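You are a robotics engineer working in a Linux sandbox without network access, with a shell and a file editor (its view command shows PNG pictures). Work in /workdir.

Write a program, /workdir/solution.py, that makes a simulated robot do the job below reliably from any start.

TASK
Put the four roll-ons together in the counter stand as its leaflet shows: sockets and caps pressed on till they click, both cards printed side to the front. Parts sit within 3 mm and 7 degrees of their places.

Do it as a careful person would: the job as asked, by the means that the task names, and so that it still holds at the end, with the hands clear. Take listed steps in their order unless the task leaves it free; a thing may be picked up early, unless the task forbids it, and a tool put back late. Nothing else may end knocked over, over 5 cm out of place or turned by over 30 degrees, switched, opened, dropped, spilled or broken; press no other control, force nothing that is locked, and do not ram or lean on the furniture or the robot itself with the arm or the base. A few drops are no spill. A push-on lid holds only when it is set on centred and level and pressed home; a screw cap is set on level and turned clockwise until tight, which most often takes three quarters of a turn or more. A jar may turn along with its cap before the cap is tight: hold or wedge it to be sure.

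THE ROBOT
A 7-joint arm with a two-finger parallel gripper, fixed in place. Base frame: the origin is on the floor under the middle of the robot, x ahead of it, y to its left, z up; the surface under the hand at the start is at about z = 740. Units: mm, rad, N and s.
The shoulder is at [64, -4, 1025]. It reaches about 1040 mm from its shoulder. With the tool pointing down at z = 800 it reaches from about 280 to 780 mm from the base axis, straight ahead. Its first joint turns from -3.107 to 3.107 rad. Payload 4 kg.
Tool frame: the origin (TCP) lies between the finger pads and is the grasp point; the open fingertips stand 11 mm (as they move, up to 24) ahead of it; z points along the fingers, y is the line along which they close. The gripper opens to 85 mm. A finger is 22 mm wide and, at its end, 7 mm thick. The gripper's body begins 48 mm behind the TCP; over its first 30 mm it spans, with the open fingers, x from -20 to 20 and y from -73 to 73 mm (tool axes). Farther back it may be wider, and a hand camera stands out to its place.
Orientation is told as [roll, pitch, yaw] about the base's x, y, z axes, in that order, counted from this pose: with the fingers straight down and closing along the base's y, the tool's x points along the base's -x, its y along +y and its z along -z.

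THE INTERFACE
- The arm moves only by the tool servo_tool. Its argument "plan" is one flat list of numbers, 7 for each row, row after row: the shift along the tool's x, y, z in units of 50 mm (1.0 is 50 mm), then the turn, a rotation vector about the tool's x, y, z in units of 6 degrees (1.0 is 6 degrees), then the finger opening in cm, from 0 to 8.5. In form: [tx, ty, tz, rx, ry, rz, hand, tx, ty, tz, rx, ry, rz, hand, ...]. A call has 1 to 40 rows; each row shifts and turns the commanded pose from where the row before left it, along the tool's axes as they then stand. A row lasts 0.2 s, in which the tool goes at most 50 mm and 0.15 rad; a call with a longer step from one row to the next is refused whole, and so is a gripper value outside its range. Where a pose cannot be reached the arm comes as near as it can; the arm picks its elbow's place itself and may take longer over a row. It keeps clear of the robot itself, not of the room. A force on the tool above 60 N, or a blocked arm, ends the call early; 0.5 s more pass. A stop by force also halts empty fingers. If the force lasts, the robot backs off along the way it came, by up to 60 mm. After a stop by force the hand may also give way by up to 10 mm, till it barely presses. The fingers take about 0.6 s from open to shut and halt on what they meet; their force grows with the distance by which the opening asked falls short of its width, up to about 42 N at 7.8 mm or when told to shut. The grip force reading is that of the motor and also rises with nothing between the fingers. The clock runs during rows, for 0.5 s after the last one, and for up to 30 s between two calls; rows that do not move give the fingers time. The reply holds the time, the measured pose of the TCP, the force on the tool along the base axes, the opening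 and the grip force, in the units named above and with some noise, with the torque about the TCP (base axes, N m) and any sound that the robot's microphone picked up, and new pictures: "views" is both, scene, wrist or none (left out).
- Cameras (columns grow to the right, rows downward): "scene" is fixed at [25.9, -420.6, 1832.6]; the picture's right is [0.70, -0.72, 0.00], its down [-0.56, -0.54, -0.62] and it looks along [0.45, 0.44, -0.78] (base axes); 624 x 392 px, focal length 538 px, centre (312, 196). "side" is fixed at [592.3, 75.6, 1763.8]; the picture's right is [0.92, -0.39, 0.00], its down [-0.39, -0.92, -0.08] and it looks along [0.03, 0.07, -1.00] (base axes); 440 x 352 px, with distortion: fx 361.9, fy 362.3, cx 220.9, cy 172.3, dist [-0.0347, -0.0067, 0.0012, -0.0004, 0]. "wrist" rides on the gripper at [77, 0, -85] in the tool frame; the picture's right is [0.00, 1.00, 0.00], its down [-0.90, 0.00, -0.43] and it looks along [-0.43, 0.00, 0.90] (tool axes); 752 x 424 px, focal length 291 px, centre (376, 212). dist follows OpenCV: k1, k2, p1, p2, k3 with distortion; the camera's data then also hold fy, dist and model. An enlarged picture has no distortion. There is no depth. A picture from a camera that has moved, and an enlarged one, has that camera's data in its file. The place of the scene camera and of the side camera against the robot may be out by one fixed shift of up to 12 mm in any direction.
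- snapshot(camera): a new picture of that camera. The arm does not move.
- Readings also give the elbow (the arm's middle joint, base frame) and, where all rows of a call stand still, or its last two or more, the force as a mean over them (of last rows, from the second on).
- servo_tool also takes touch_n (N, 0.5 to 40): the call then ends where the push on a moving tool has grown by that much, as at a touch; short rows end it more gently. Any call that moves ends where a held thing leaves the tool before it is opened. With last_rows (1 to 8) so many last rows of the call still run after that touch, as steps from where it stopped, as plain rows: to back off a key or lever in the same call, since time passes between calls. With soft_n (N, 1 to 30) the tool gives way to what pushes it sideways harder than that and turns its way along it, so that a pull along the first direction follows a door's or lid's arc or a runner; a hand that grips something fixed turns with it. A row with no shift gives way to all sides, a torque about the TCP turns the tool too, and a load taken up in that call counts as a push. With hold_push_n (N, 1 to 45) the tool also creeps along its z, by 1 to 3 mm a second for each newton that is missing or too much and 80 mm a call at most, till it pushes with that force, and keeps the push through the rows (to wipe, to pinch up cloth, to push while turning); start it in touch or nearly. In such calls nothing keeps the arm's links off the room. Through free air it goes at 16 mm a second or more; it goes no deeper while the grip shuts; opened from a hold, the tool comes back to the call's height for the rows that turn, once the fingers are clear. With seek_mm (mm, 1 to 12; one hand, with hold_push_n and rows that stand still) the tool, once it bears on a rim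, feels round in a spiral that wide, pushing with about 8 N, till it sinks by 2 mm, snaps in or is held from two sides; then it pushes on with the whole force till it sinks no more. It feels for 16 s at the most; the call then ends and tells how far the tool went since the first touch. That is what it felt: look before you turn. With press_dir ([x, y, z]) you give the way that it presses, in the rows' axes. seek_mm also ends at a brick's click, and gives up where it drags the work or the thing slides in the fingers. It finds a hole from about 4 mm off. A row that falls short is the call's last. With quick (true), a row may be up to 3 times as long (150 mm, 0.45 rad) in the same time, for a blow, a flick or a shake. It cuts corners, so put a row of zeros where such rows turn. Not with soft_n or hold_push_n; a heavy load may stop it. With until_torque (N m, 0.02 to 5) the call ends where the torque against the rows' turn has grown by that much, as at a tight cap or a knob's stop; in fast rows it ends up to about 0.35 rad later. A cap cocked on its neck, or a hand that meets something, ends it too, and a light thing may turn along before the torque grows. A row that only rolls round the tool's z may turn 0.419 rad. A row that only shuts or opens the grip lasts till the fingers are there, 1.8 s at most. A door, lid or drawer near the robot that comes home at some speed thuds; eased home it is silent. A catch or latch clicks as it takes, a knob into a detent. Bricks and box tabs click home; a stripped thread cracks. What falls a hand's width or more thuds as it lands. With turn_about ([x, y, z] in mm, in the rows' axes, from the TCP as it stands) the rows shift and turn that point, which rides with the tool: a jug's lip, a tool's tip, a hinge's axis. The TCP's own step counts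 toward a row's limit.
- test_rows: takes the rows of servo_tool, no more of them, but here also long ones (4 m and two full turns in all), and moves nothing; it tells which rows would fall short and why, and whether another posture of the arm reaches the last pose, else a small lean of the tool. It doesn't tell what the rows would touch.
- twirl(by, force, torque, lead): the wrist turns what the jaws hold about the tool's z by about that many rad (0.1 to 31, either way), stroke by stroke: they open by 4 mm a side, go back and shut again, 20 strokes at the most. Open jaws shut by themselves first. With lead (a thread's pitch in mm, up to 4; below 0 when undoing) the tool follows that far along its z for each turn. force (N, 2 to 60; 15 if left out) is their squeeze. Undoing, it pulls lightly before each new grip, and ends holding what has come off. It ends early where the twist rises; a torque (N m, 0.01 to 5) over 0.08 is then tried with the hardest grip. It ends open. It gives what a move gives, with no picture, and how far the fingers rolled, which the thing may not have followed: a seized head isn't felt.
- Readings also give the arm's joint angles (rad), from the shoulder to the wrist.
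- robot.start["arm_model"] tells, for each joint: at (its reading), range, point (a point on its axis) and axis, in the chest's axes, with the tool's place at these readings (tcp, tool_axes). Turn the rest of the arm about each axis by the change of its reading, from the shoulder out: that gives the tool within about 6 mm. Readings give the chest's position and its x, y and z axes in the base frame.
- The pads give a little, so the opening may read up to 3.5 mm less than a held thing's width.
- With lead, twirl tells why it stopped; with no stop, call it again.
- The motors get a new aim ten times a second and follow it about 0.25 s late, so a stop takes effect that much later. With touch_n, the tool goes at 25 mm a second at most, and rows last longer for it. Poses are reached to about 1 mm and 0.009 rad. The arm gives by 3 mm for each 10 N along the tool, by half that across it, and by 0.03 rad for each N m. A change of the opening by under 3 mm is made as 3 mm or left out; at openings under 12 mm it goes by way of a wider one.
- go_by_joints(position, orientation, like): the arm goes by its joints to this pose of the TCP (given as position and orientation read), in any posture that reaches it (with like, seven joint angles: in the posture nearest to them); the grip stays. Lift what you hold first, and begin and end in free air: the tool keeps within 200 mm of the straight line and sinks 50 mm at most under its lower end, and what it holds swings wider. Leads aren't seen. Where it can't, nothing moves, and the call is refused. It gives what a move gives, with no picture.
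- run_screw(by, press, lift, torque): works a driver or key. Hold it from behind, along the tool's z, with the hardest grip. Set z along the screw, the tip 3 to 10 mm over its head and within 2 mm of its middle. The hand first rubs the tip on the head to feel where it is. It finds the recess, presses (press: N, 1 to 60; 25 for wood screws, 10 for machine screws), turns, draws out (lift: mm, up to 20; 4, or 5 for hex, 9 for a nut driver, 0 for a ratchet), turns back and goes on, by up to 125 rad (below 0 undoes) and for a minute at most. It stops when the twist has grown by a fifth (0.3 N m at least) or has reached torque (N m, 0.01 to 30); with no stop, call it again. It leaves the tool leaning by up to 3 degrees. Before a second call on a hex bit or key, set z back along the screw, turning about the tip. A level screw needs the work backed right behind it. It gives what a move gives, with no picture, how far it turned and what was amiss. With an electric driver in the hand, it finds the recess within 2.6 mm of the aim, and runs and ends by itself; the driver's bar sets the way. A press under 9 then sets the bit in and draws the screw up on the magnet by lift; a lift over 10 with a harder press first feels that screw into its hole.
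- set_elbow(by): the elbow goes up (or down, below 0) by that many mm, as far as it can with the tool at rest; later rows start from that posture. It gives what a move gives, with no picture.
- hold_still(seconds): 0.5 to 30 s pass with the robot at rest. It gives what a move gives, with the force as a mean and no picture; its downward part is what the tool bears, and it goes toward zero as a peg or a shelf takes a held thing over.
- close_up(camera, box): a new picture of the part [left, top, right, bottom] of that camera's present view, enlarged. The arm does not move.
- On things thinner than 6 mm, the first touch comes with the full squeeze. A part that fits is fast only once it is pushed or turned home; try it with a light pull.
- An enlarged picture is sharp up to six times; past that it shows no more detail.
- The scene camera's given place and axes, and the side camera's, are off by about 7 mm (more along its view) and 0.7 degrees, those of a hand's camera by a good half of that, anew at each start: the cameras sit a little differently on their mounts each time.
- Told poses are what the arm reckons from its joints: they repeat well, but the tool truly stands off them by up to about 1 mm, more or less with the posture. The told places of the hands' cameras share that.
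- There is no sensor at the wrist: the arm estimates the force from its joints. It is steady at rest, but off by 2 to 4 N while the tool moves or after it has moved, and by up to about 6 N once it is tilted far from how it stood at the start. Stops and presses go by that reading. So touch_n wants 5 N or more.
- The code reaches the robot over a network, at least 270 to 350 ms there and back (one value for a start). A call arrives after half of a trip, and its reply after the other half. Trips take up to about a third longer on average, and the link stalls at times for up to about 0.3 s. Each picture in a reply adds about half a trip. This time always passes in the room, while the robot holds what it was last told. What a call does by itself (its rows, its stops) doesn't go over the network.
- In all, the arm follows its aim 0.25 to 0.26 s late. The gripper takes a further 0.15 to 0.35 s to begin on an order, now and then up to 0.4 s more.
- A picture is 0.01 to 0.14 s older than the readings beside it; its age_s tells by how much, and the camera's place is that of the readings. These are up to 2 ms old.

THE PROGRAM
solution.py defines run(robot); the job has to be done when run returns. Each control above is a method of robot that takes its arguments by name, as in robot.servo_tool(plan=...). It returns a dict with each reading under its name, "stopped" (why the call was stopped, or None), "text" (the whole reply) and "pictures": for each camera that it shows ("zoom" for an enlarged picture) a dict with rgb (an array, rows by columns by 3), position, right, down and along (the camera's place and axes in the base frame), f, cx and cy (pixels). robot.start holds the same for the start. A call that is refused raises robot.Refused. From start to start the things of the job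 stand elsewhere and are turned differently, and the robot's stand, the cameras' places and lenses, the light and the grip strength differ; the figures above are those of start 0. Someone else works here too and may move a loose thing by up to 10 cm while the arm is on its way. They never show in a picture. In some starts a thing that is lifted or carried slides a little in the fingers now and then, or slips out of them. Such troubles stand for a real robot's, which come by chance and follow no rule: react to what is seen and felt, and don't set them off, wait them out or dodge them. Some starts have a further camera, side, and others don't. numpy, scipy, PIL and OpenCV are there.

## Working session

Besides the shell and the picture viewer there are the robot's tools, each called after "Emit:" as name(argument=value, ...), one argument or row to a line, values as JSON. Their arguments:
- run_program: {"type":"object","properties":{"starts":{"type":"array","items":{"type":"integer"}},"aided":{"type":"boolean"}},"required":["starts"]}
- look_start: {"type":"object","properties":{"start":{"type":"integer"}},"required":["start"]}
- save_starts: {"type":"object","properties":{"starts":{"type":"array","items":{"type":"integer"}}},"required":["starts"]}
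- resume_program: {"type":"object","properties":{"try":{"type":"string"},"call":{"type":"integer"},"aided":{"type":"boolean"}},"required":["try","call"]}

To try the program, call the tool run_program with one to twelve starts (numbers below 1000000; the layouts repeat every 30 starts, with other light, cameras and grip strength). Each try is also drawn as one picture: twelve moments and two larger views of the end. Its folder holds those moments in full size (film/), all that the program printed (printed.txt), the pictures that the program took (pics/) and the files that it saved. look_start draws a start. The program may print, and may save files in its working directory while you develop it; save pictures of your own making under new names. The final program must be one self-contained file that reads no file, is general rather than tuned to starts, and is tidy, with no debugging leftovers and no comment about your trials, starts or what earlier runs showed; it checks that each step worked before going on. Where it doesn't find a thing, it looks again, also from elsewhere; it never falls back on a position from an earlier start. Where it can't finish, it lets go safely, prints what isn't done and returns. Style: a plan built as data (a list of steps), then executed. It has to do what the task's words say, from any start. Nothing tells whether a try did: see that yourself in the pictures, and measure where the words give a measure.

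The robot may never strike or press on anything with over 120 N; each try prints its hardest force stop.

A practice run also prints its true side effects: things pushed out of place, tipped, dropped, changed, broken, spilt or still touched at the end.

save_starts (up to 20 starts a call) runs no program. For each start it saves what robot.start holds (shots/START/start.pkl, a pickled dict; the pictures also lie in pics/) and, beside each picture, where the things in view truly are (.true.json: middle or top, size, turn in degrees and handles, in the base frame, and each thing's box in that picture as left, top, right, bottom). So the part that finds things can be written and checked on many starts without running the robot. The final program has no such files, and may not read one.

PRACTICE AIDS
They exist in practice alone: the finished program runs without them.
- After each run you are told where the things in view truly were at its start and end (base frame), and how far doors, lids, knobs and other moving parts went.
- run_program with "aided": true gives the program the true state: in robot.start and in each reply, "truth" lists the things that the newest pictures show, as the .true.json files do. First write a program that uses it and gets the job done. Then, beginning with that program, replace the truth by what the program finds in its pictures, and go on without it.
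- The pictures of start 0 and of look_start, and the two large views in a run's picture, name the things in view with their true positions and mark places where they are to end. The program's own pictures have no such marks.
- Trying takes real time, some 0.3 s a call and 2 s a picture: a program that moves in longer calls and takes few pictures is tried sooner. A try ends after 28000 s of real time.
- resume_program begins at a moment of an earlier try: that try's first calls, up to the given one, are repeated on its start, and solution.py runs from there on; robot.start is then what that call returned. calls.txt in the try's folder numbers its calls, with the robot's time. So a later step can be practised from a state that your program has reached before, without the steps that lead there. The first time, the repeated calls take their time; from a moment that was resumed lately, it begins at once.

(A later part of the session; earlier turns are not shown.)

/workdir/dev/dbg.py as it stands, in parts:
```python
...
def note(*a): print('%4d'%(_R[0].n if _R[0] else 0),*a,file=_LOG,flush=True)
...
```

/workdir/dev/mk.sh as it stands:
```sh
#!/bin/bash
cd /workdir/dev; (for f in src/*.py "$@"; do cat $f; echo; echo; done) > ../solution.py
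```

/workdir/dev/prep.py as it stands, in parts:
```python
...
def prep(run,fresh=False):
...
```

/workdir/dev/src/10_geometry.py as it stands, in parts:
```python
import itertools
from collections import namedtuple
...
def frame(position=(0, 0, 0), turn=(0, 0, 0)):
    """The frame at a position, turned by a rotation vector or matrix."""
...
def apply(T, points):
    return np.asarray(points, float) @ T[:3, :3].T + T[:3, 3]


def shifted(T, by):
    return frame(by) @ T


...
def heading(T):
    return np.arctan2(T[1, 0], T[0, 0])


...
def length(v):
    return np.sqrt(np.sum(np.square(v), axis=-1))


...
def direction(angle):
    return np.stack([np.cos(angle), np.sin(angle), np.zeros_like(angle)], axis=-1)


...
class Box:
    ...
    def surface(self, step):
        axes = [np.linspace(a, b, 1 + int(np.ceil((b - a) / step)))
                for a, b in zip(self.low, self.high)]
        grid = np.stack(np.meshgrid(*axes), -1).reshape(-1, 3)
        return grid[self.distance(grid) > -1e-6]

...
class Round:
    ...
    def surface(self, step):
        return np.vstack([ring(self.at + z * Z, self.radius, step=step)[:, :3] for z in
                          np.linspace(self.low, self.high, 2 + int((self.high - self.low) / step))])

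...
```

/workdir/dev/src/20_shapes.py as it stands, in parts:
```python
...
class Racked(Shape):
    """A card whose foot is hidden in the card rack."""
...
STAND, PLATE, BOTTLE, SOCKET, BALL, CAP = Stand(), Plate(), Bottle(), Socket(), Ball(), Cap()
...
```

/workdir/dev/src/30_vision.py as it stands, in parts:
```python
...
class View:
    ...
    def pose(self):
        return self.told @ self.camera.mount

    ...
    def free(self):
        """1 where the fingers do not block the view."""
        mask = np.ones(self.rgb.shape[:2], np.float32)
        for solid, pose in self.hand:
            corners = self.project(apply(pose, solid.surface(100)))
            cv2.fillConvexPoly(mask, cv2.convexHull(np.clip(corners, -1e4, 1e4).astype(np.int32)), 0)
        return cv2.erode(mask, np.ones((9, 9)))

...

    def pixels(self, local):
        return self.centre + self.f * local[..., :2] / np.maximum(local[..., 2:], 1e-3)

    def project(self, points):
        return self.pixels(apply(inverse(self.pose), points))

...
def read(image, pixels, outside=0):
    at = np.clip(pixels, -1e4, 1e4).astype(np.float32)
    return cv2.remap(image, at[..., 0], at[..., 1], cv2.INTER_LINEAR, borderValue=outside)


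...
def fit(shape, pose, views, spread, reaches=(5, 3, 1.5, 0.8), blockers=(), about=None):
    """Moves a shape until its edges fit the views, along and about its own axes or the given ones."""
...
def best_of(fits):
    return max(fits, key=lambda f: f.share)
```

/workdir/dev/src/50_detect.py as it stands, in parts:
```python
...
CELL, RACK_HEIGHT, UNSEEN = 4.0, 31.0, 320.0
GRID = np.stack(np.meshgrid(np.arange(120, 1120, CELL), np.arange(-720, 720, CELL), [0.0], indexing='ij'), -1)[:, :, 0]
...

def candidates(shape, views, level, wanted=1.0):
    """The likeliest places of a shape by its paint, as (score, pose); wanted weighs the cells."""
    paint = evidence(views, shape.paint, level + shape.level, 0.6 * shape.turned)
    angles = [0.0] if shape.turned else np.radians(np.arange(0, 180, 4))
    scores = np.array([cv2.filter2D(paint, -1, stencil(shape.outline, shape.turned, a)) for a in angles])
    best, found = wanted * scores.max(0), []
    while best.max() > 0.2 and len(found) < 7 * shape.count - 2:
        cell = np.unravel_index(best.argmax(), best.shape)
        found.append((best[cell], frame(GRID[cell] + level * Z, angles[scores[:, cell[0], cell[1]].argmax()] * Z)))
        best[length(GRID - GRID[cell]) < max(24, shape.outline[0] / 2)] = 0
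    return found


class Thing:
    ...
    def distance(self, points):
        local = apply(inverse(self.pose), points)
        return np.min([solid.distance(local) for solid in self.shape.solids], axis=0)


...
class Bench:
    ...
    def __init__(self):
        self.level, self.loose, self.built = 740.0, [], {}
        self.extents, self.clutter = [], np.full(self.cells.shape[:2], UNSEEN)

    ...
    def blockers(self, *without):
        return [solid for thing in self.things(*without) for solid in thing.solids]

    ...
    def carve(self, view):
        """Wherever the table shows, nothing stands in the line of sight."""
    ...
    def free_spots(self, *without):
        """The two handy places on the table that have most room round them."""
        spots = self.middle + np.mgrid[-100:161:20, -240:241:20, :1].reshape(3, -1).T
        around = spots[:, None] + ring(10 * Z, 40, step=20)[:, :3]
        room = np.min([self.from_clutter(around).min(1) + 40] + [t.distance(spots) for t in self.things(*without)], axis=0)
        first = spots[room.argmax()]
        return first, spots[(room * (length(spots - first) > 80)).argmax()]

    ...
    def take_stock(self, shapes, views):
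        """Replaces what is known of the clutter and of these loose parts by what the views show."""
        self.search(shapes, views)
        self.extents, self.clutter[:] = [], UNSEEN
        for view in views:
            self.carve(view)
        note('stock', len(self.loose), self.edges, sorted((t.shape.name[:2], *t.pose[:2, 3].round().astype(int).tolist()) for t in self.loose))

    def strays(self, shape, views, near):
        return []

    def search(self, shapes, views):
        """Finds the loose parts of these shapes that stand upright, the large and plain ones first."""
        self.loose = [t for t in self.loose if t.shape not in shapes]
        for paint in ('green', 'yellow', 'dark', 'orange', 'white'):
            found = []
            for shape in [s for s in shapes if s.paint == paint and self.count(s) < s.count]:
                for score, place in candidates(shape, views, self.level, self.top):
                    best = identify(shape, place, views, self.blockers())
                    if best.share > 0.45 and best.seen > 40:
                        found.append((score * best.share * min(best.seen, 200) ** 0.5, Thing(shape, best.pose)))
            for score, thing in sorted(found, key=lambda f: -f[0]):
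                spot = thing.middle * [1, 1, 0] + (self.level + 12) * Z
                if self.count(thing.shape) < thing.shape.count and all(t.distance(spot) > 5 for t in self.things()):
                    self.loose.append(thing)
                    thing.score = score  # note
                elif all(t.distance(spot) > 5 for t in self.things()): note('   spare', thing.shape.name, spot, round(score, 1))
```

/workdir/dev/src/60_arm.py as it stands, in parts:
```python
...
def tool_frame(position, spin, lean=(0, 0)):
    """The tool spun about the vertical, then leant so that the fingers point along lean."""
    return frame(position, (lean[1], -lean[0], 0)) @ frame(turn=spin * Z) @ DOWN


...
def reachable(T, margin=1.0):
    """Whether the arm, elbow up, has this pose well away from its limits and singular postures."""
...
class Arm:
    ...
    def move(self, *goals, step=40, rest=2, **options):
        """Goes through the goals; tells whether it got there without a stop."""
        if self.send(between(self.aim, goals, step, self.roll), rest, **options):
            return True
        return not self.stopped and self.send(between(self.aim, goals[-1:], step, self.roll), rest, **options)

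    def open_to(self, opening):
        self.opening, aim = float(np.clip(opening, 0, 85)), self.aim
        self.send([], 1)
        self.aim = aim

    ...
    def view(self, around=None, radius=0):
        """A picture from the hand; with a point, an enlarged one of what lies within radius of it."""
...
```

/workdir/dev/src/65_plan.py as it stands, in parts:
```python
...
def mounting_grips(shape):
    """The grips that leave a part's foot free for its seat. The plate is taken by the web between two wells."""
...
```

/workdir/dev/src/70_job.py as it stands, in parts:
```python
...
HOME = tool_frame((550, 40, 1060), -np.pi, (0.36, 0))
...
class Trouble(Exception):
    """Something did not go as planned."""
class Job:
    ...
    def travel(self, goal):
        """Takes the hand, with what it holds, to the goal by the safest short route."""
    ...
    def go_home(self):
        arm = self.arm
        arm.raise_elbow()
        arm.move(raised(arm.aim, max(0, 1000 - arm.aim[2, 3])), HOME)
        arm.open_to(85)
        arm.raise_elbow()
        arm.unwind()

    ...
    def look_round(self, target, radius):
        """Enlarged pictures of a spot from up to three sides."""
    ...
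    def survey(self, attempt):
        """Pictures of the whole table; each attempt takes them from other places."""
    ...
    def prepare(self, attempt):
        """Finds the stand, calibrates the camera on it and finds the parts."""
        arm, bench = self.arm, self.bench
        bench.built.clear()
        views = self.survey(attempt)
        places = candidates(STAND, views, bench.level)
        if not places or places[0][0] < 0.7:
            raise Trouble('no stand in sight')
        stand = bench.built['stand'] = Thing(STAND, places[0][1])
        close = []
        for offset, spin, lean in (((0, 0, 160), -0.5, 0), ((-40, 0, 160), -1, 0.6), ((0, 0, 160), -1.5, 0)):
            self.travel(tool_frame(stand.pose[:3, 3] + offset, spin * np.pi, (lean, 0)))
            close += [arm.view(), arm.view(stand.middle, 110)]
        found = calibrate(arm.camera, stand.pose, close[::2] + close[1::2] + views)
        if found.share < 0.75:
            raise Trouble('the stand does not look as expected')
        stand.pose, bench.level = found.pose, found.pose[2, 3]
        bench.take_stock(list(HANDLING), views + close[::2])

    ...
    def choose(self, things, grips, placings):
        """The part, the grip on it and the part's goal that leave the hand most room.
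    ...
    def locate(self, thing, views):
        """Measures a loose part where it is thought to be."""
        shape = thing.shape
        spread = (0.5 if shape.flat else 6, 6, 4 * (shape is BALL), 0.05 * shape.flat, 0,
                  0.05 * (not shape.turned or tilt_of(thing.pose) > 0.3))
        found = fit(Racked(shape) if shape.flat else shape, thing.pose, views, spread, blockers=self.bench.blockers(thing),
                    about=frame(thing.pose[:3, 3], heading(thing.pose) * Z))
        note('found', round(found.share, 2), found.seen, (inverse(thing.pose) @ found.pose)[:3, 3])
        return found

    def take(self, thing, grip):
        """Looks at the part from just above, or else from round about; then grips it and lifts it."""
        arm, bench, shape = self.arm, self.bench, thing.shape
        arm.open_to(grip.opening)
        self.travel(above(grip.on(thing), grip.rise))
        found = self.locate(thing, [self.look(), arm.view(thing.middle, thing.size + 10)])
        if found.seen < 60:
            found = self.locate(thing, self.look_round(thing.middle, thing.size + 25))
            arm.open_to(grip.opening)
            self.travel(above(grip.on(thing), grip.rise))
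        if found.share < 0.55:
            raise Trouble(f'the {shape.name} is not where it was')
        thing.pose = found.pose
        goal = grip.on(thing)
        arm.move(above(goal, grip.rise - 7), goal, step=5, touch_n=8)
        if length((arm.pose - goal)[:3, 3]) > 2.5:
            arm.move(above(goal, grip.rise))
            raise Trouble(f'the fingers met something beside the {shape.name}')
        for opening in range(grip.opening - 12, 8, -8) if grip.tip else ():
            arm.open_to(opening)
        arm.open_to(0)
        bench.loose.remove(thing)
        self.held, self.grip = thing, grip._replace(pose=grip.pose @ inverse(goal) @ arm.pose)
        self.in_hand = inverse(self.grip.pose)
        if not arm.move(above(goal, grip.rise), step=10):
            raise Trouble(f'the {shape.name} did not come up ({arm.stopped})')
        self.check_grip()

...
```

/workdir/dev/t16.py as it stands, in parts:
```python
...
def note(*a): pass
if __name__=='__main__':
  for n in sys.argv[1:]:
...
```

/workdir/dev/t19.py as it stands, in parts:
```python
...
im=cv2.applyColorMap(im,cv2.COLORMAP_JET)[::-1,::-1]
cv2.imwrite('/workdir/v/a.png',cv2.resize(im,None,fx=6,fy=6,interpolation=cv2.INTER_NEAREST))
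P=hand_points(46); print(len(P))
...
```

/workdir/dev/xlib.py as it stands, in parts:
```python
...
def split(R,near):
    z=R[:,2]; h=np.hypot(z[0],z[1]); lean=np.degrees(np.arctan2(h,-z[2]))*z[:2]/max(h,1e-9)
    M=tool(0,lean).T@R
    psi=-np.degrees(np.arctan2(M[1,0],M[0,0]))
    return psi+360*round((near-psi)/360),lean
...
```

```bash
cd /workdir/dev; python3 - <<'E'
s=open('src/50_detect.py').read()
old=s[s.index("    def strays("):s.index("    def search(")]
new='''    def strays(self, shape, views, near):
        """The spots whose paint may be that of a part gone astray near a point, the likeliest first."""
        found = []
        for z in (12, 24, 40, 60, 85):
            spots = GRID + (self.level + z) * Z
            unexplained = np.min([t.distance(spots) for t in self.things() if t.shape.paint == shape.paint] + [np.inf * GRID[..., 0]], axis=0) > 8
            wanted = self.top * unexplained * (1 - 0.5 * self.foreign) / (1 + length((spots - near)[..., :2]) / 600)
            found += [(score, apply(place, shape.level * Z)) for score, place in candidates(shape, views, self.level + z - shape.level, wanted)]
        points = []
        for score, point in sorted(found, key=lambda f: -f[0]):
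            if all(length((point - other)[:2]) > 45 for other in points):
                note('   stray', shape.name, round(score, 2), point)
                points.append(point)
        return points[:4]

'''
s=s.replace(old,new)
s=s.replace("""        note('stock',""","""        if self.foreign is None:
            self.foreign = cv2.resize(self.clutter, GRID.shape[1::-1]) > RACK_HEIGHT
        note('stock',""")
s=s.replace("self.level, self.loose, self.built = 740.0, [], {}","self.level, self.loose, self.built, self.foreign = 740.0, [], {}, None")
open('src/50_detect.py','w').write(s)
s=open('src/70_job.py').read()
s=s.replace("((-40, 0, 160), -1, 0.6)","((-20, 0, 160), -1, 0.4)")
s=s.replace("""        found = fit(Racked(shape) if shape.flat else shape, thing.pose, views, spread, blockers=self.bench.blockers(thing),
                    about=frame(thing.pose[:3, 3], heading(thing.pose) * Z))
""","""        starts = [thing.pose @ frame(x * X) for x in ((0, -54, 54) if shape is PLATE else (0,))]
        found = best_of(fit(Racked(shape) if shape.flat else shape, start, views, spread, blockers=self.bench.blockers(thing),
                            about=frame(start[:3, 3], heading(start) * Z)) for start in starts)
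""")
s=s.replace("""        if found.share < 0.55:
            raise Trouble(f'the {shape.name} is not where it was')
        thing.pose = found.pose""","""        if found.share < 0.55 or length((found.pose - thing.pose)[:3, 3]) > 15:
            raise Trouble(f'the {shape.name} is not where it was')
        thing.pose = found.pose""")
open('src/70_job.py','w').write(s)
E
cat > e9.py <<'E'
def _exp(robot):
    job=Job(robot); job.prepare(0); b=job.bench; arm=job.arm
    rng=np.random.default_rng(int(robot.start['position'][0]*10))
    drops=[]
    for shape in (BOTTLE,SOCKET,CAP,SOCKET,CAP,BALL,SOCKET,CAP,BOTTLE):
        try:
            things=[t for t in b.loose if t.shape is shape]
            th,grip,_=job.choose(things,mounting_grips(shape),lambda g:[(0,HOME)])
            job.take(th,grip)
            spot=b.free_spots()[0] if len(drops)%3 else apply(b.built['stand'].pose,(rng.uniform(-100,100),rng.uniform(-50,50),0))
            lean=rng.choice([0,0.5,0.9])*direction(rng.choice([1.57,-1.57,3.14]))[:2]
            p=tool_frame(spot+(0,0,rng.uniform(90,130)),-np.pi,lean)
            job.travel(shifted(p,(-40,0,0)))
            arm.opening=grip.width+25; job.held=None
            arm.move(shifted(p,(60,0,0)),step=20,rest=4)
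            note('DROP',shape.name,spot,lean); drops.append((shape,spot))
            b.loose.append(Thing(BALL,frame(spot))); b.loose[-1].fake=True
        except Trouble as e: note('TROUBLE',e); job.held=None; arm.open_to(85); job.go_home()
    b.loose=[t for t in b.loose if not hasattr(t,'fake')]
    job.travel(HOME)
    note('SURVEY'); views=job.survey(1)
    for v in views: b.carve(v)
    seen=[]
    for shape,spot in drops:
        for point in b.strays(shape,views,spot)[:3]:
            if all(length((point-o)[:2])>30 for o in seen):
                seen.append(point); note('LOOK',shape.name,point)
                try: job.look_round(point,65)
                except Trouble as e: note('TROUBLE',e)
_run=_exp
E
./mk.sh dbg.py e9.py; python3 - <<'E'
from prep import *
b,V,cam,L=prep('020_start7',True)
views=[V[k] for k in sorted(V)[:13]]
th=[t for t in b.loose if t.shape is SOCKET][0]; b.loose.remove(th); print(th.middle)
t=time.time(); b.strays(SOCKET,views,np.array([500,100,800])); print(time.time()-t)
print(reachable(tool_frame((580,40,900),-np.pi,(0.4,0))),reachable(tool_frame((560,170,900),-np.pi,(0.4,0))))
E
```

```text
calibrate 0.38 4863
calibrate 0.92 5184
stock 19 [488.772 994.209 794.992] [('ba', 365, 45), ('ba', 583, -210), ('ba', 705, 27), ('ba', 814, -296), ('bo', 360, 112), ('bo', 365, 242), ('bo', 703, 102), ('bo', 935, 274), ('ca', 415, -103), ('ca', 503, -226), ('ca', 649, -186), ('ca', 718, -178), ('he', 742, 429), ('pl', 495, 70), ('so', 470, 234), ('so', 589, 264), ('so', 657, 292), ('so', 721, 235), ('ti', 609, 444)]
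[720.819 234.748 749.637]
   stray socket 0.7 [720.    232.    751.637]
   stray socket 0.52 [588.    252.    779.637]
   stray socket 0.5 [476.    232.    779.637]
   stray socket 0.47 [364.    236.    763.637]
   stray socket 0.46 [700.     96.    763.637]
   stray socket 0.44 [ 616.    -120.     751.637]
   stray socket 0.43 [ 524.    -120.     751.637]
   stray socket 0.4 [656.    284.    779.637]
   stray socket 0.34 [228.    188.    799.637]
   stray socket 0.33 [376.     44.    779.637]
   stray socket 0.33 [ 672.    -120.     751.637]
   stray socket 0.32 [252.    284.    824.637]
   stray socket 0.32 [360.    104.    763.637]
   stray socket 0.3 [252.    -68.    824.637]
   stray socket 0.3 [ 576.    -424.     751.637]
   stray socket 0.29 [ 776.    -176.     763.637]
   stray socket 0.29 [ 584.    -200.     779.637]
   stray socket 0.29 [ 252.    -124.     824.637]
   stray socket 0.26 [ 808.    -280.     779.637]
   stray socket 0.26 [488.    176.    824.637]
   stray socket 0.25 [764.    152.    763.637]
   stray socket 0.25 [216.    436.    779.637]
   stray socket 0.25 [ 732.    -120.     751.637]
   stray socket 0.24 [ 252.    -204.     824.637]
   stray socket 0.24 [ 840.    -200.     824.637]
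   stray socket 0.24 [ 252.    -520.     824.637]
   stray socket 0.24 [704.     20.    779.637]
   stray socket 0.23 [ 252.    -292.     824.637]
   stray socket 0.23 [ 800.    -388.     799.637]
   stray socket 0.22 [252.    376.    824.637]
   stray socket 0.22 [ 664.    -408.     824.637]
   stray socket 0.22 [ 216.    -568.     779.637]
   stray socket 0.21 [296.    484.    824.637]
   stray socket 0.2 [768.    220.    751.637]
   stray socket 0.2 [ 252.    -344.     824.637]
1.0438063144683838
True True
```

```bash
cd /workdir/dev; python3 - <<'E'
s=open('src/30_vision.py').read()
s=s.replace("""    def pixels(self, local):""","""    def without(self, solids):
        \"\"\"The same picture with these (solid, pose) pairs blanked out like the fingers.\"\"\"
        other = copy.copy(self)
        other.hand = self.hand + solids
        for derived in ('free', 'paints'):
            vars(other).pop(derived, None)
        return other

    def pixels(self, local):""")
s=s.replace("""            corners = self.project(apply(pose, solid.surface(100)))
""","""            corners = self.project(apply(pose, solid.surface(100)))
""")
open('src/30_vision.py','w').write(s)
s=open('src/10_geometry.py').read()
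s=s.replace("import itertools","import copy\nimport itertools",1)
open('src/10_geometry.py','w').write(s)
s=open('src/50_detect.py').read()
old=s[s.index("        found = []\n        for z in (12, 24"):s.index("        points = []\n")]
new='''        views = [view.without([s for t in self.things() if t.shape.turned for s in t.solids]) for view in views]
        wanted = self.top * (1 - 0.5 * self.foreign) / (1 + length((GRID - near)[..., :2]) / 600)
        found = [(score, apply(place, shape.level * Z)) for z in (12, 24, 40, 60, 85)
                 for score, place in candidates(shape, views, self.level + z - shape.level, wanted, 0.2)]
'''
s=s.replace(old,new)
s=s.replace("def candidates(shape, views, level, wanted=1.0):","def candidates(shape, views, level, wanted=1.0, excuse=0.6):").replace("level + shape.level, 0.6 * shape.turned)","level + shape.level, excuse * shape.turned)")
open('src/50_detect.py','w').write(s)
E
./mk.sh dbg.py e9.py; python3 - <<'E'
from prep import *
b,V,cam,L=prep('020_start7',True)
views=[V[k] for k in sorted(V)[:13]]
for S in (SOCKET,BOTTLE,BALL):
  th=[t for t in b.loose if t.shape is S][0]; b.loose.remove(th); print(th.middle)
  t=time.time(); b.strays(S,views,np.array([500,100,800])); print(time.time()-t); b.loose.append(th)
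E
```

```text
calibrate 0.38 4863
calibrate 0.92 5184
stock 19 [488.772 994.209 794.992] [('ba', 365, 45), ('ba', 583, -210), ('ba', 705, 27), ('ba', 814, -296), ('bo', 360, 112), ('bo', 365, 242), ('bo', 703, 102), ('bo', 935, 274), ('ca', 415, -103), ('ca', 503, -226), ('ca', 649, -186), ('ca', 718, -178), ('he', 742, 429), ('pl', 495, 70), ('so', 470, 234), ('so', 589, 264), ('so', 657, 292), ('so', 721, 235), ('ti', 609, 444)]
[720.819 234.748 749.637]
   stray socket 0.7 [720.    232.    751.637]
   stray socket 0.4 [ 524.    -120.     751.637]
   stray socket 0.39 [ 596.    -124.     751.637]
   stray socket 0.35 [ 216.    -132.     779.637]
   stray socket 0.31 [ 776.    -176.     763.637]
   stray socket 0.27 [ 576.    -424.     751.637]
   stray socket 0.27 [ 696.    -124.     751.637]
   stray socket 0.26 [764.    152.    763.637]
   stray socket 0.26 [ 252.    -196.     824.637]
   stray socket 0.25 [252.    -64.    824.637]
   stray socket 0.24 [ 820.    -196.     779.637]
   stray socket 0.24 [ 252.    -516.     824.637]
   stray socket 0.23 [ 252.    -288.     824.637]
   stray socket 0.23 [252.    436.    824.637]
   stray socket 0.23 [ 800.    -388.     799.637]
   stray socket 0.22 [252.    324.    824.637]
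   stray socket 0.22 [216.    168.    779.637]
   stray socket 0.22 [904.    288.    799.637]
   stray socket 0.21 [248.    124.    824.637]
   stray socket 0.21 [ 948.    -384.     779.637]
   stray socket 0.21 [768.    220.    751.637]
   stray socket 0.21 [ 216.    -568.     779.637]
   stray socket 0.21 [ 664.    -408.     824.637]
   stray socket 0.21 [ 232.    -332.     799.637]
   stray socket 0.2 [ 772.    -128.     763.637]
   stray socket 0.2 [216.    364.    779.637]
0.8410649299621582
[364.914 242.168 771.637]
   stray bottle 0.62 [372.    240.    799.637]
   stray bottle 0.38 [228.    116.    799.637]
   stray bottle 0.37 [228.     -8.    799.637]
   stray bottle 0.32 [228.     56.    799.637]
   stray bottle 0.31 [ 748.    -720.     779.637]
   stray bottle 0.31 [228.    -60.    799.637]
   stray bottle 0.26 [228.    192.    799.637]
   stray bottle 0.25 [252.    252.    824.637]
   stray bottle 0.23 [340.    288.    751.637]
   stray bottle 0.22 [648.     52.    751.637]
   stray bottle 0.2 [ 668.    -412.     751.637]
0.7581319808959961
[704.824  27.427 752.424]
   stray ball 0.69 [704.     24.    751.637]
   stray ball 0.4 [ 592.    -120.     751.637]
   stray ball 0.39 [ 520.    -120.     751.637]
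   stray ball 0.39 [ 216.    -132.     779.637]
   stray ball 0.32 [ 776.    -176.     763.637]
   stray ball 0.31 [704.     88.    824.637]
   stray ball 0.29 [764.    152.    763.637]
   stray ball 0.28 [ 256.    -196.     824.637]
   stray ball 0.28 [256.    276.    824.637]
   stray ball 0.27 [ 668.    -120.     751.637]
   stray ball 0.26 [ 576.    -424.     751.637]
   stray ball 0.26 [768.    220.    751.637]
   stray ball 0.25 [ 256.    -280.     824.637]
   stray ball 0.25 [ 732.    -120.     751.637]
   stray ball 0.25 [ 820.    -196.     779.637]
   stray ball 0.25 [ 256.    -508.     824.637]
   stray ball 0.24 [256.    -60.    824.637]
   stray ball 0.24 [256.    436.    824.637]
   stray ball 0.24 [ 216.    -336.     779.637]
   stray ball 0.23 [ 216.    -564.     779.637]
   stray ball 0.23 [ 216.    -248.     779.637]
   stray ball 0.23 [252.    116.    824.637]
   stray ball 0.23 [ 800.    -388.     799.637]
   stray ball 0.22 [900.    280.    799.637]
   stray ball 0.22 [ 664.    -408.     824.637]
   stray ball 0.22 [232.    344.    799.637]
   stray ball 0.22 [216.    168.    779.637]
   stray ball 0.21 [ 948.    -384.     779.637]
   stray ball 0.21 [760.    104.    779.637]
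   stray ball 0.21 [ 216.    -416.     779.637]
   stray ball 0.21 [768.    -68.    751.637]
   stray ball 0.2 [252.    200.    824.637]
   stray ball 0.2 [ 256.    -452.     824.637]
0.8773424625396729
```

```bash
cd /workdir/dev; sed -i 's/for point in b.strays(shape,views,spot)\[:3\]:/for point in b.strays(shape,views,spot)[:4]:/' e9.py; python3 - <<'E'
s=open('src/50_detect.py').read()
s=s.replace("""            if all(length((point - other)[:2]) > 45 for other in points):""","""            if len(points) < 4 and all(length((point - other)[:2]) > 45 for other in points):""").replace("return points[:4]","return points")
open('src/50_detect.py','w').write(s)
E
./mk.sh dbg.py e9.py
```

```text
(no output)
```

Emit:
run_program(
  starts=[14,15,18,22],
)

```text
start 14: the program ran to its end; ended at 545 s after 243 calls; force stops 0; side effects: none; picture: runs/021_start14/film.png
truly, at the start (base frame, mm): wooden counter stand middle [673.0, 104.0, 756.0], turned -85.0 degrees; green well plate middle [420.0, 20.0, 748.0], turned -107.0 degrees; green header card middle [762.0, 459.0, 810.0], turned 6.0 degrees; yellow ticket middle [628.0, 443.0, 768.0], turned 6.0 degrees; brown roll-on bottle middle [640.0, 378.0, 772.0], turned 66.0 degrees; white roller ball middle [549.0, 32.0, 752.0], turned 48.0 degrees; brown roll-on bottle middle [406.0, 186.0, 772.0], turned 78.0 degrees; white roller ball middle [543.0, 127.0, 752.0], turned -18.0 degrees; brown roll-on bottle middle [490.0, 349.0, 772.0], turned 9.0 degrees; white roller ball middle [554.0, -237.0, 752.0], turned -91.0 degrees; brown roll-on bottle middle [851.0, 340.0, 772.0], turned -58.0 degrees; white roller ball middle [791.0, 123.0, 752.0], turned 165.0 degrees; white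 ball socket middle [481.0, 233.0, 750.0], turned -89.0 degrees; orange cap middle [541.0, -127.0, 760.0], turned -100.0 degrees; white ball socket middle [575.0, 281.0, 750.0], turned -87.0 degrees; orange cap middle [624.0, -156.0, 760.0], turned -77.0 degrees
truly, at the end (base frame, mm): wooden counter stand middle [673.0, 104.0, 756.0], turned -85.0 degrees; green well plate middle [419.0, 20.0, 748.0], turned -107.0 degrees; green header card middle [762.0, 459.0, 810.0], turned 6.0 degrees; yellow ticket middle [628.0, 443.0, 768.0], turned 6.0 degrees; brown roll-on bottle middle [640.0, 378.0, 772.0], turned 66.0 degrees; white roller ball middle [564.0, 256.0, 752.0], turned 127.0 degrees; brown roll-on bottle middle [571.0, -20.0, 759.0], turned -74.0 degrees; white roller ball middle [601.0, 140.0, 752.0], turned -12.0 degrees; brown roll-on bottle middle [452.0, 279.0, 759.0], turned 10.0 degrees; white roller ball middle [554.0, -237.0, 752.0], turned -91.0 degrees; brown roll-on bottle middle [851.0, 340.0, 772.0], turned -58.0 degrees; white roller ball middle [791.0, 123.0, 752.0], turned 165.0 degrees; white ball socket middle [340.0, 254.0, 750.0], turned -83.0 degrees; orange cap middle [630.0, -184.0, 759.0], turned -94.0 degrees; white ball socket middle [575.0, 282.0, 750.0], turned -86.0 degrees; orange cap middle [475.0, 201.0, 760.0], turned -70.0 degrees

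start 15: the program ran to its end; ended at 624 s after 250 calls; force stops 0; side effects: none; picture: runs/021_start15/film.png
truly, at the start (base frame, mm): wooden counter stand middle [615.0, -30.0, 756.0], turned -90.0 degrees; green well plate middle [401.0, -9.0, 748.0], turned -39.0 degrees; green header card middle [753.0, 324.0, 810.0], turned -1.0 degrees; yellow ticket middle [619.0, 323.0, 768.0], turned -1.0 degrees; brown roll-on bottle middle [681.0, 233.0, 772.0], turned 23.0 degrees; white roller ball middle [710.0, -101.0, 752.0], turned -32.0 degrees; brown roll-on bottle middle [525.0, 275.0, 772.0], turned 9.0 degrees; white roller ball middle [732.0, -14.0, 752.0], turned 21.0 degrees; brown roll-on bottle middle [448.0, 251.0, 772.0], turned 170.0 degrees; white roller ball middle [608.0, -188.0, 752.0], turned 114.0 degrees; brown roll-on bottle middle [429.0, 184.0, 772.0], turned -121.0 degrees; white roller ball middle [483.0, -153.0, 752.0], turned 29.0 degrees; white ball socket middle [511.0, 148.0, 750.0], turned -81.0 degrees; orange cap middle [490.0, -306.0, 760.0], turned -76.0 degrees; white ball socket middle [583.0, 152.0, 750.0], turned -65.0 degrees; orange cap middle [579.0, -307.0, 760.0], turned -68.0 degrees
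truly, at the end (base frame, mm): wooden counter stand middle [615.0, -30.0, 756.0], turned -90.0 degrees; green well plate middle [401.0, -9.0, 748.0], turned -39.0 degrees; green header card middle [753.0, 324.0, 810.0], turned -1.0 degrees; yellow ticket middle [619.0, 323.0, 768.0], turned -1.0 degrees; brown roll-on bottle middle [382.0, 131.0, 759.0], turned 163.0 degrees; white roller ball middle [710.0, -101.0, 752.0], turned -32.0 degrees; brown roll-on bottle middle [606.0, 11.0, 775.0], turned 10.0 degrees; white roller ball middle [732.0, -14.0, 752.0], turned 21.0 degrees; brown roll-on bottle middle [448.0, 251.0, 772.0], turned 170.0 degrees; white roller ball middle [608.0, -188.0, 752.0], turned 114.0 degrees; brown roll-on bottle middle [429.0, 184.0, 772.0], turned -121.0 degrees; white roller ball middle [483.0, -153.0, 752.0], turned 29.0 degrees; white ball socket middle [520.0, 195.0, 750.0], turned -83.0 degrees; orange cap middle [539.0, -36.0, 758.0], turned 180.0 degrees; white ball socket middle [327.0, -231.0, 750.0], turned -19.0 degrees; orange cap middle [513.0, 135.0, 760.0], turned -76.0 degrees

start 18: the program ran to its end; ended at 498 s after 231 calls; force stops 0; side effects: none; picture: runs/021_start18/film.png
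truly, at the start (base frame, mm): wooden counter stand middle [625.0, 96.0, 756.0], turned -88.0 degrees; green well plate middle [331.0, 175.0, 748.0], turned -71.0 degrees; green header card middle [733.0, 420.0, 810.0], turned -2.0 degrees; yellow ticket middle [599.0, 421.0, 768.0], turned -2.0 degrees; brown roll-on bottle middle [472.0, 81.0, 772.0], turned 169.0 degrees; white roller ball middle [630.0, -67.0, 752.0], turned 76.0 degrees; brown roll-on bottle middle [559.0, 319.0, 772.0], turned 27.0 degrees; white roller ball middle [523.0, 186.0, 752.0], turned -47.0 degrees; brown roll-on bottle middle [678.0, 331.0, 772.0], turned 66.0 degrees; white roller ball middle [720.0, 144.0, 752.0], turned -156.0 degrees; brown roll-on bottle middle [730.0, 77.0, 772.0], turned -151.0 degrees; white roller ball middle [733.0, -34.0, 752.0], turned 149.0 degrees; white ball socket middle [434.0, 256.0, 750.0], turned -120.0 degrees; orange cap middle [373.0, -182.0, 760.0], turned -11.0 degrees; white ball socket middle [564.0, 262.0, 750.0], turned -83.0 degrees; orange cap middle [572.0, -214.0, 760.0], turned -111.0 degrees
truly, at the end (base frame, mm): wooden counter stand middle [625.0, 96.0, 756.0], turned -88.0 degrees; green well plate middle [331.0, 175.0, 748.0], turned -71.0 degrees; green header card middle [733.0, 420.0, 810.0], turned -2.0 degrees; yellow ticket middle [599.0, 421.0, 768.0], turned -2.0 degrees; brown roll-on bottle middle [626.0, 114.0, 788.0], turned 115.0 degrees; white roller ball middle [630.0, -67.0, 752.0], turned 76.0 degrees; brown roll-on bottle middle [559.0, 319.0, 772.0], turned 27.0 degrees; white roller ball middle [535.0, 20.0, 752.0], turned -115.0 degrees; brown roll-on bottle middle [634.0, 58.0, 781.0], turned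 88.0 degrees; white roller ball middle [720.0, 144.0, 752.0], turned -156.0 degrees; brown roll-on bottle middle [730.0, 77.0, 772.0], turned -151.0 degrees; white roller ball middle [733.0, -34.0, 752.0], turned 149.0 degrees; white ball socket middle [446.0, 267.0, 750.0], turned -118.0 degrees; orange cap middle [248.0, -78.0, 759.0], turned 5.0 degrees; white ball socket middle [624.0, 328.0, 750.0], turned -83.0 degrees; orange cap middle [624.0, 180.0, 776.0], turned -174.0 degrees

start 22: the program ran to its end; ended at 583 s after 262 calls; force stops 0; side effects: none; picture: runs/021_start22/film.png
truly, at the start (base frame, mm): wooden counter stand middle [615.0, 70.0, 756.0], turned -90.0 degrees; green well plate middle [339.0, -5.0, 748.0], turned -69.0 degrees; green header card middle [648.0, 418.0, 810.0], turned 0.0 degrees; yellow ticket middle [514.0, 415.0, 768.0], turned 0.0 degrees; brown roll-on bottle middle [712.0, 180.0, 772.0], turned 122.0 degrees; white roller ball middle [525.0, -43.0, 752.0], turned 94.0 degrees; brown roll-on bottle middle [416.0, 260.0, 772.0], turned -6.0 degrees; white roller ball middle [482.0, 89.0, 752.0], turned -132.0 degrees; brown roll-on bottle middle [497.0, 181.0, 772.0], turned -109.0 degrees; white roller ball middle [455.0, -158.0, 752.0], turned -62.0 degrees; brown roll-on bottle middle [658.0, 471.0, 772.0], turned 87.0 degrees; white roller ball middle [714.0, -26.0, 752.0], turned -18.0 degrees; white ball socket middle [500.0, 273.0, 750.0], turned -74.0 degrees; orange cap middle [500.0, -228.0, 760.0], turned -126.0 degrees; white ball socket middle [586.0, 230.0, 750.0], turned -84.0 degrees; orange cap middle [579.0, -240.0, 760.0], turned -77.0 degrees
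truly, at the end (base frame, mm): wooden counter stand middle [615.0, 70.0, 756.0], turned -90.0 degrees; green well plate middle [338.0, -5.0, 748.0], turned -69.0 degrees; green header card middle [648.0, 418.0, 810.0], turned 0.0 degrees; yellow ticket middle [514.0, 415.0, 768.0], turned 0.0 degrees; brown roll-on bottle middle [712.0, 180.0, 772.0], turned 122.0 degrees; white roller ball middle [525.0, -43.0, 752.0], turned 94.0 degrees; brown roll-on bottle middle [611.0, 71.0, 774.0], turned -142.0 degrees; white roller ball middle [573.0, -77.0, 752.0], turned -166.0 degrees; brown roll-on bottle middle [458.0, 91.0, 759.0], turned 178.0 degrees; white roller ball middle [455.0, -158.0, 752.0], turned -62.0 degrees; brown roll-on bottle middle [658.0, 471.0, 772.0], turned 87.0 degrees; white roller ball middle [714.0, -26.0, 752.0], turned -18.0 degrees; white ball socket middle [417.0, 248.0, 750.0], turned -67.0 degrees; orange cap middle [493.0, -229.0, 760.0], turned -125.0 degrees; white ball socket middle [586.0, 230.0, 750.0], turned -84.0 degrees; orange cap middle [579.0, -240.0, 760.0], turned -77.0 degrees
```

```bash
cd /workdir; for s in 14 15 18 22; do echo "## $s"; grep -E "DROP|TROUBLE|LOOK|SURVEY|Error" runs/021_start$s/notes.txt | cut -c1-110 | tr '\n' ';'; echo; done; cd dev; cat > t22.py <<'E'
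from prep import *
def looks(run):
    b,V,cam,L=prep(run)
    lines=open(f'/workdir/runs/{run}/notes.txt').read().splitlines()
    marks=[(int(l.split()[0]),l.split()[2],np.array(l[l.index('[')+1:l.index(']')].split(),float)) for l in lines if ' LOOK ' in l]
    out=[]
    for i,(n,name,p) in enumerate(marks):
        end=marks[i+1][0] if i+1<len(marks) else 1e9
        out.append((name,p,[V[k] for k in sorted(V) if n<k<=end]))
    return b,out
if __name__=='__main__':
    rows=[]
    for s in (14,15,18,22):
        b,out=looks(f'021_start{s}')
        for i,(name,p,vs) in enumerate(out):
            if not vs: continue
            v=vs[0]; c=v.project(p).astype(int); r=int(v.f*50/length(v.pose[:3,3]-p))
            im=cv2.resize(cv2.getRectSubPix(np.ascontiguousarray(v.rgb[...,::-1]),(2*r,2*r),tuple(map(float,c))),(130,130))
            cv2.putText(im,f'{s}.{i} {name[:4]}',(2,12),0,0.42,(255,255,0),1); rows.append(im)
    while len(rows)%12: rows.append(rows[0]*0)
    cv2.imwrite('/workdir/v/a.png',np.vstack([np.hstack(rows[i:i+12]) for i in range(0,len(rows),12)]))
E
python3 t22.py >/dev/null
```

```text
## 14
  50 DROP bottle [680.7  15.3 739.9] [-0.5  0. ];  61 DROP socket [380.  269.4 739.9] [ 0.  -0.9];  72 DROP cap [480.  229.4 739.9] [-0.  0.];  78 TROUBLE the fingers met something beside the socket;  93 DROP cap [688.6  60.2 739.9] [ 0.  -0.5];  97 TROUBLE the ball is not where it was; 106 TROUBLE the fingers met something beside the socket; 120 DROP cap [ 480.  -170.2  739.9] [ 0. -0.]; 132 DROP bottle [460.  309.7 739.9] [0.  0.5]; 133 SURVEY; 160 LOOK bottle [688.   48.  751.9]; 167 LOOK bottle [268.  -80.  824.9]; 172 LOOK bottle [ 792.  -688.   763.9]; 179 LOOK bottle [456.  260.  751.9]; 186 LOOK socket [336.  256.  751.9]; 193 LOOK socket [564.  252.  763.9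]; 200 LOOK socket [600.  140.  751.9]; 207 LOOK cap [476.  200.  763.9]; 214 LOOK cap [ 632.  -184.   763.9]; 222 LOOK cap [ 540.  -344.   779.9]; 229 LOOK bottle [264.  268.  824.9]; 236 LOOK bottle [268.  204.  824.9];
## 15
  50 DROP bottle [630.2 -52.4 740.7] [0.  0.5];  61 DROP socket [ 380.  -185.4  740.7] [0.  0.9];  70 TROUBLE the hand did not get where it was sent (stopped in row 31: the arm was blocked; the commanded pos;  82 TROUBLE the hand did not get where it was sent (stopped in row 35: the arm was blocked (hand on something;  94 TROUBLE the hand did not get where it was sent (stopped in row 32: the arm was blocked; the commanded pos; 101 TROUBLE the ball is not where it was; 114 DROP socket [560.  194.5 740.7] [-0.  0.]; 124 DROP cap [615.1 -73.9 740.7] [ 0. -0.]; 135 DROP bottle [480.   74.5 740.7] [ 0.  -0.9]; 136 SURVEY; 164 LOOK bottle [592.  -72.  780.7]; 171 LOOK bottle [ 232.  -104.   800.7]; 174 LOOK bottle [608.   36.  764.7]; 182 LOOK bottle [216.  180.  780.7]; 187 LOOK socket [ 324.  -236.   752.7]; 194 LOOK socket [520.  196.  752.7]; 202 LOOK socket [676.  196.  752.7]; 209 LOOK socket [388.  128.  780.7]; 216 LOOK cap [540.  -36.  764.7]; 224 LOOK cap [512.  136.  764.7]; 231 LOOK cap [ 492.  -488.   780.7]; 240 LOOK bottle [256.  140.  825.7]; 247 LOOK bottle [216.  -32.  780.7];
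## 18
  48 DROP bottle [636.7  84.7 740. ] [0. 0.];  58 DROP socket [440.  284.3 740. ] [0. 0.];  68 DROP cap [ 380.  -195.7  740. ] [0.  0.9];  73 TROUBLE the socket is not where it was;  86 DROP cap [636.9 181.9 740. ] [-0.  0.];  96 DROP ball [380.  -55.6 740. ] [ 0. -0.]; 101 TROUBLE the socket is not where it was; 116 DROP cap [460.  164.3 740. ] [0.  0.9]; 126 DROP bottle [598.   48.6 740. ] [0.  0.9]; 127 SURVEY; 155 LOOK bottle [416. 108. 780.]; 163 LOOK bottle [632. 144. 780.]; 170 LOOK bottle [656.  80. 800.]; 177 LOOK bottle [604.  56. 764.]; 185 LOOK socket [444. 264. 752.]; 192 LOOK socket [624. 328. 752.]; 199 LOOK socket [532.  20. 752.]; 206 LOOK cap [252. -80. 764.]; 213 LOOK cap [620. 180. 780.]; 221 LOOK cap [ 492. -392.  780.];
## 22
  49 DROP bottle [656.5 170.2 739.9] [-0.  0.];  56 TROUBLE the socket is not in the fingers;  68 TROUBLE the hand did not get where it was sent (stopped in row 4: the held thing left the tool; the comma;  81 DROP socket [380.  284.8 739.9] [ 0. -0.];  92 DROP cap [480.  284.8 739.9] [-0.5  0. ];  96 TROUBLE the ball is not where it was; 110 DROP socket [565.9 134.9 739.9] [ 0.  -0.9]; 121 DROP cap [380.  184.8 739.9] [-0.5  0. ]; 131 DROP bottle [480.  184.9 739.9] [ 0.  -0.9]; 132 SURVEY; 161 LOOK bottle [604.  104.  779.9]; 168 LOOK bottle [ 740.  -720.   779.9]; 175 LOOK bottle [648.   68.  779.9]; 182 LOOK bottle [456.   72.  751.9]; 189 LOOK socket [372.  304.  751.9]; 196 LOOK socket [420.  244.  763.9]; 203 LOOK socket [532.  168.  751.9]; 211 LOOK cap [452.  264.  763.9]; 218 LOOK cap [408.  288.  751.9]; 225 LOOK cap [ 492.  -228.   763.9]; 234 LOOK cap [ 496.  -392.   779.9]; 241 LOOK socket [612.   72.  779.9]; 248 LOOK bottle [460.  116.  751.9]; 256 LOOK bottle [232.   36.  799.9]; 259 LOOK bottle [216.  -92.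  779.9];
```

View /workdir/v/a.png

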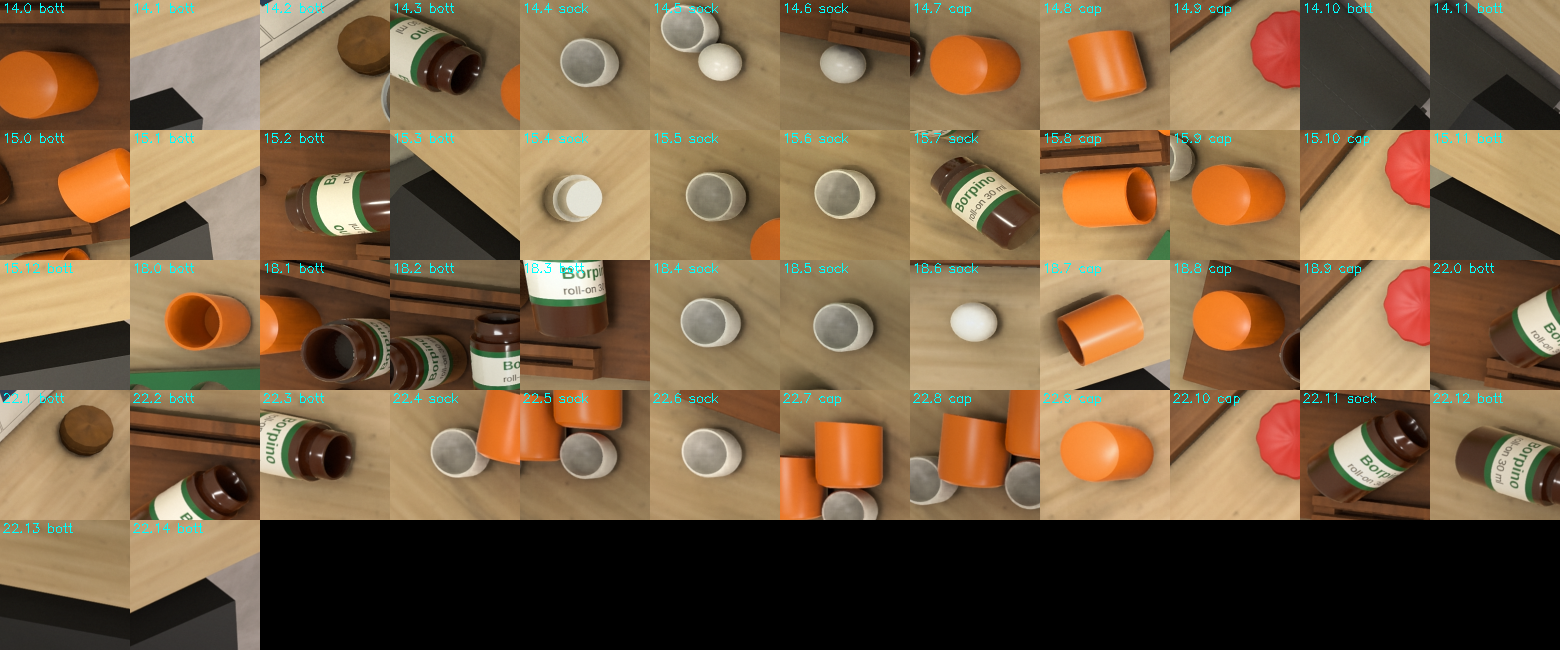

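```bash
cd /workdir/dev; cat > t23.py <<'E'
from t22 import *
rows=[]
for s,i in ((15,4),(18,0),(15,8),(15,7)):
    b,out=looks(f'021_start{s}'); name,p,vs=out[i]; r_=[]
    for v in vs:
        c=v.project(p); r=int(v.f*(28 if i==4 else 48)/length(v.pose[:3,3]-p))
        r_.append(cv2.resize(cv2.getRectSubPix(np.ascontiguousarray(v.rgb[...,::-1]),(2*r,2*r),tuple(map(float,c))),(260,260),interpolation=cv2.INTER_CUBIC))
        print(s,i,(v.pose[:3,3]-p).round())
    rows.append(np.hstack(r_))
cv2.imwrite('/workdir/v/a.png',np.vstack([np.hstack(rows[:2]),np.hstack(rows[2:])]))
E
python3 t23.py
```

```text
15 4 [100. 109. 230.]
15 4 [ 66. -63. 229.]
15 4 [166.  49. 229.]
18 0 [  48. -145.  232.]
18 0 [ 49. 169. 230.]
18 0 [  6.  -1. 231.]
15 8 [  -9. -152.  230.]
15 8 [ 13. 147. 230.]
15 8 [ 91.  -9. 229.]
15 7 [  58. -142.  230.]
15 7 [ 32. 171. 229.]
15 7 [ 87.  31. 329.]
```

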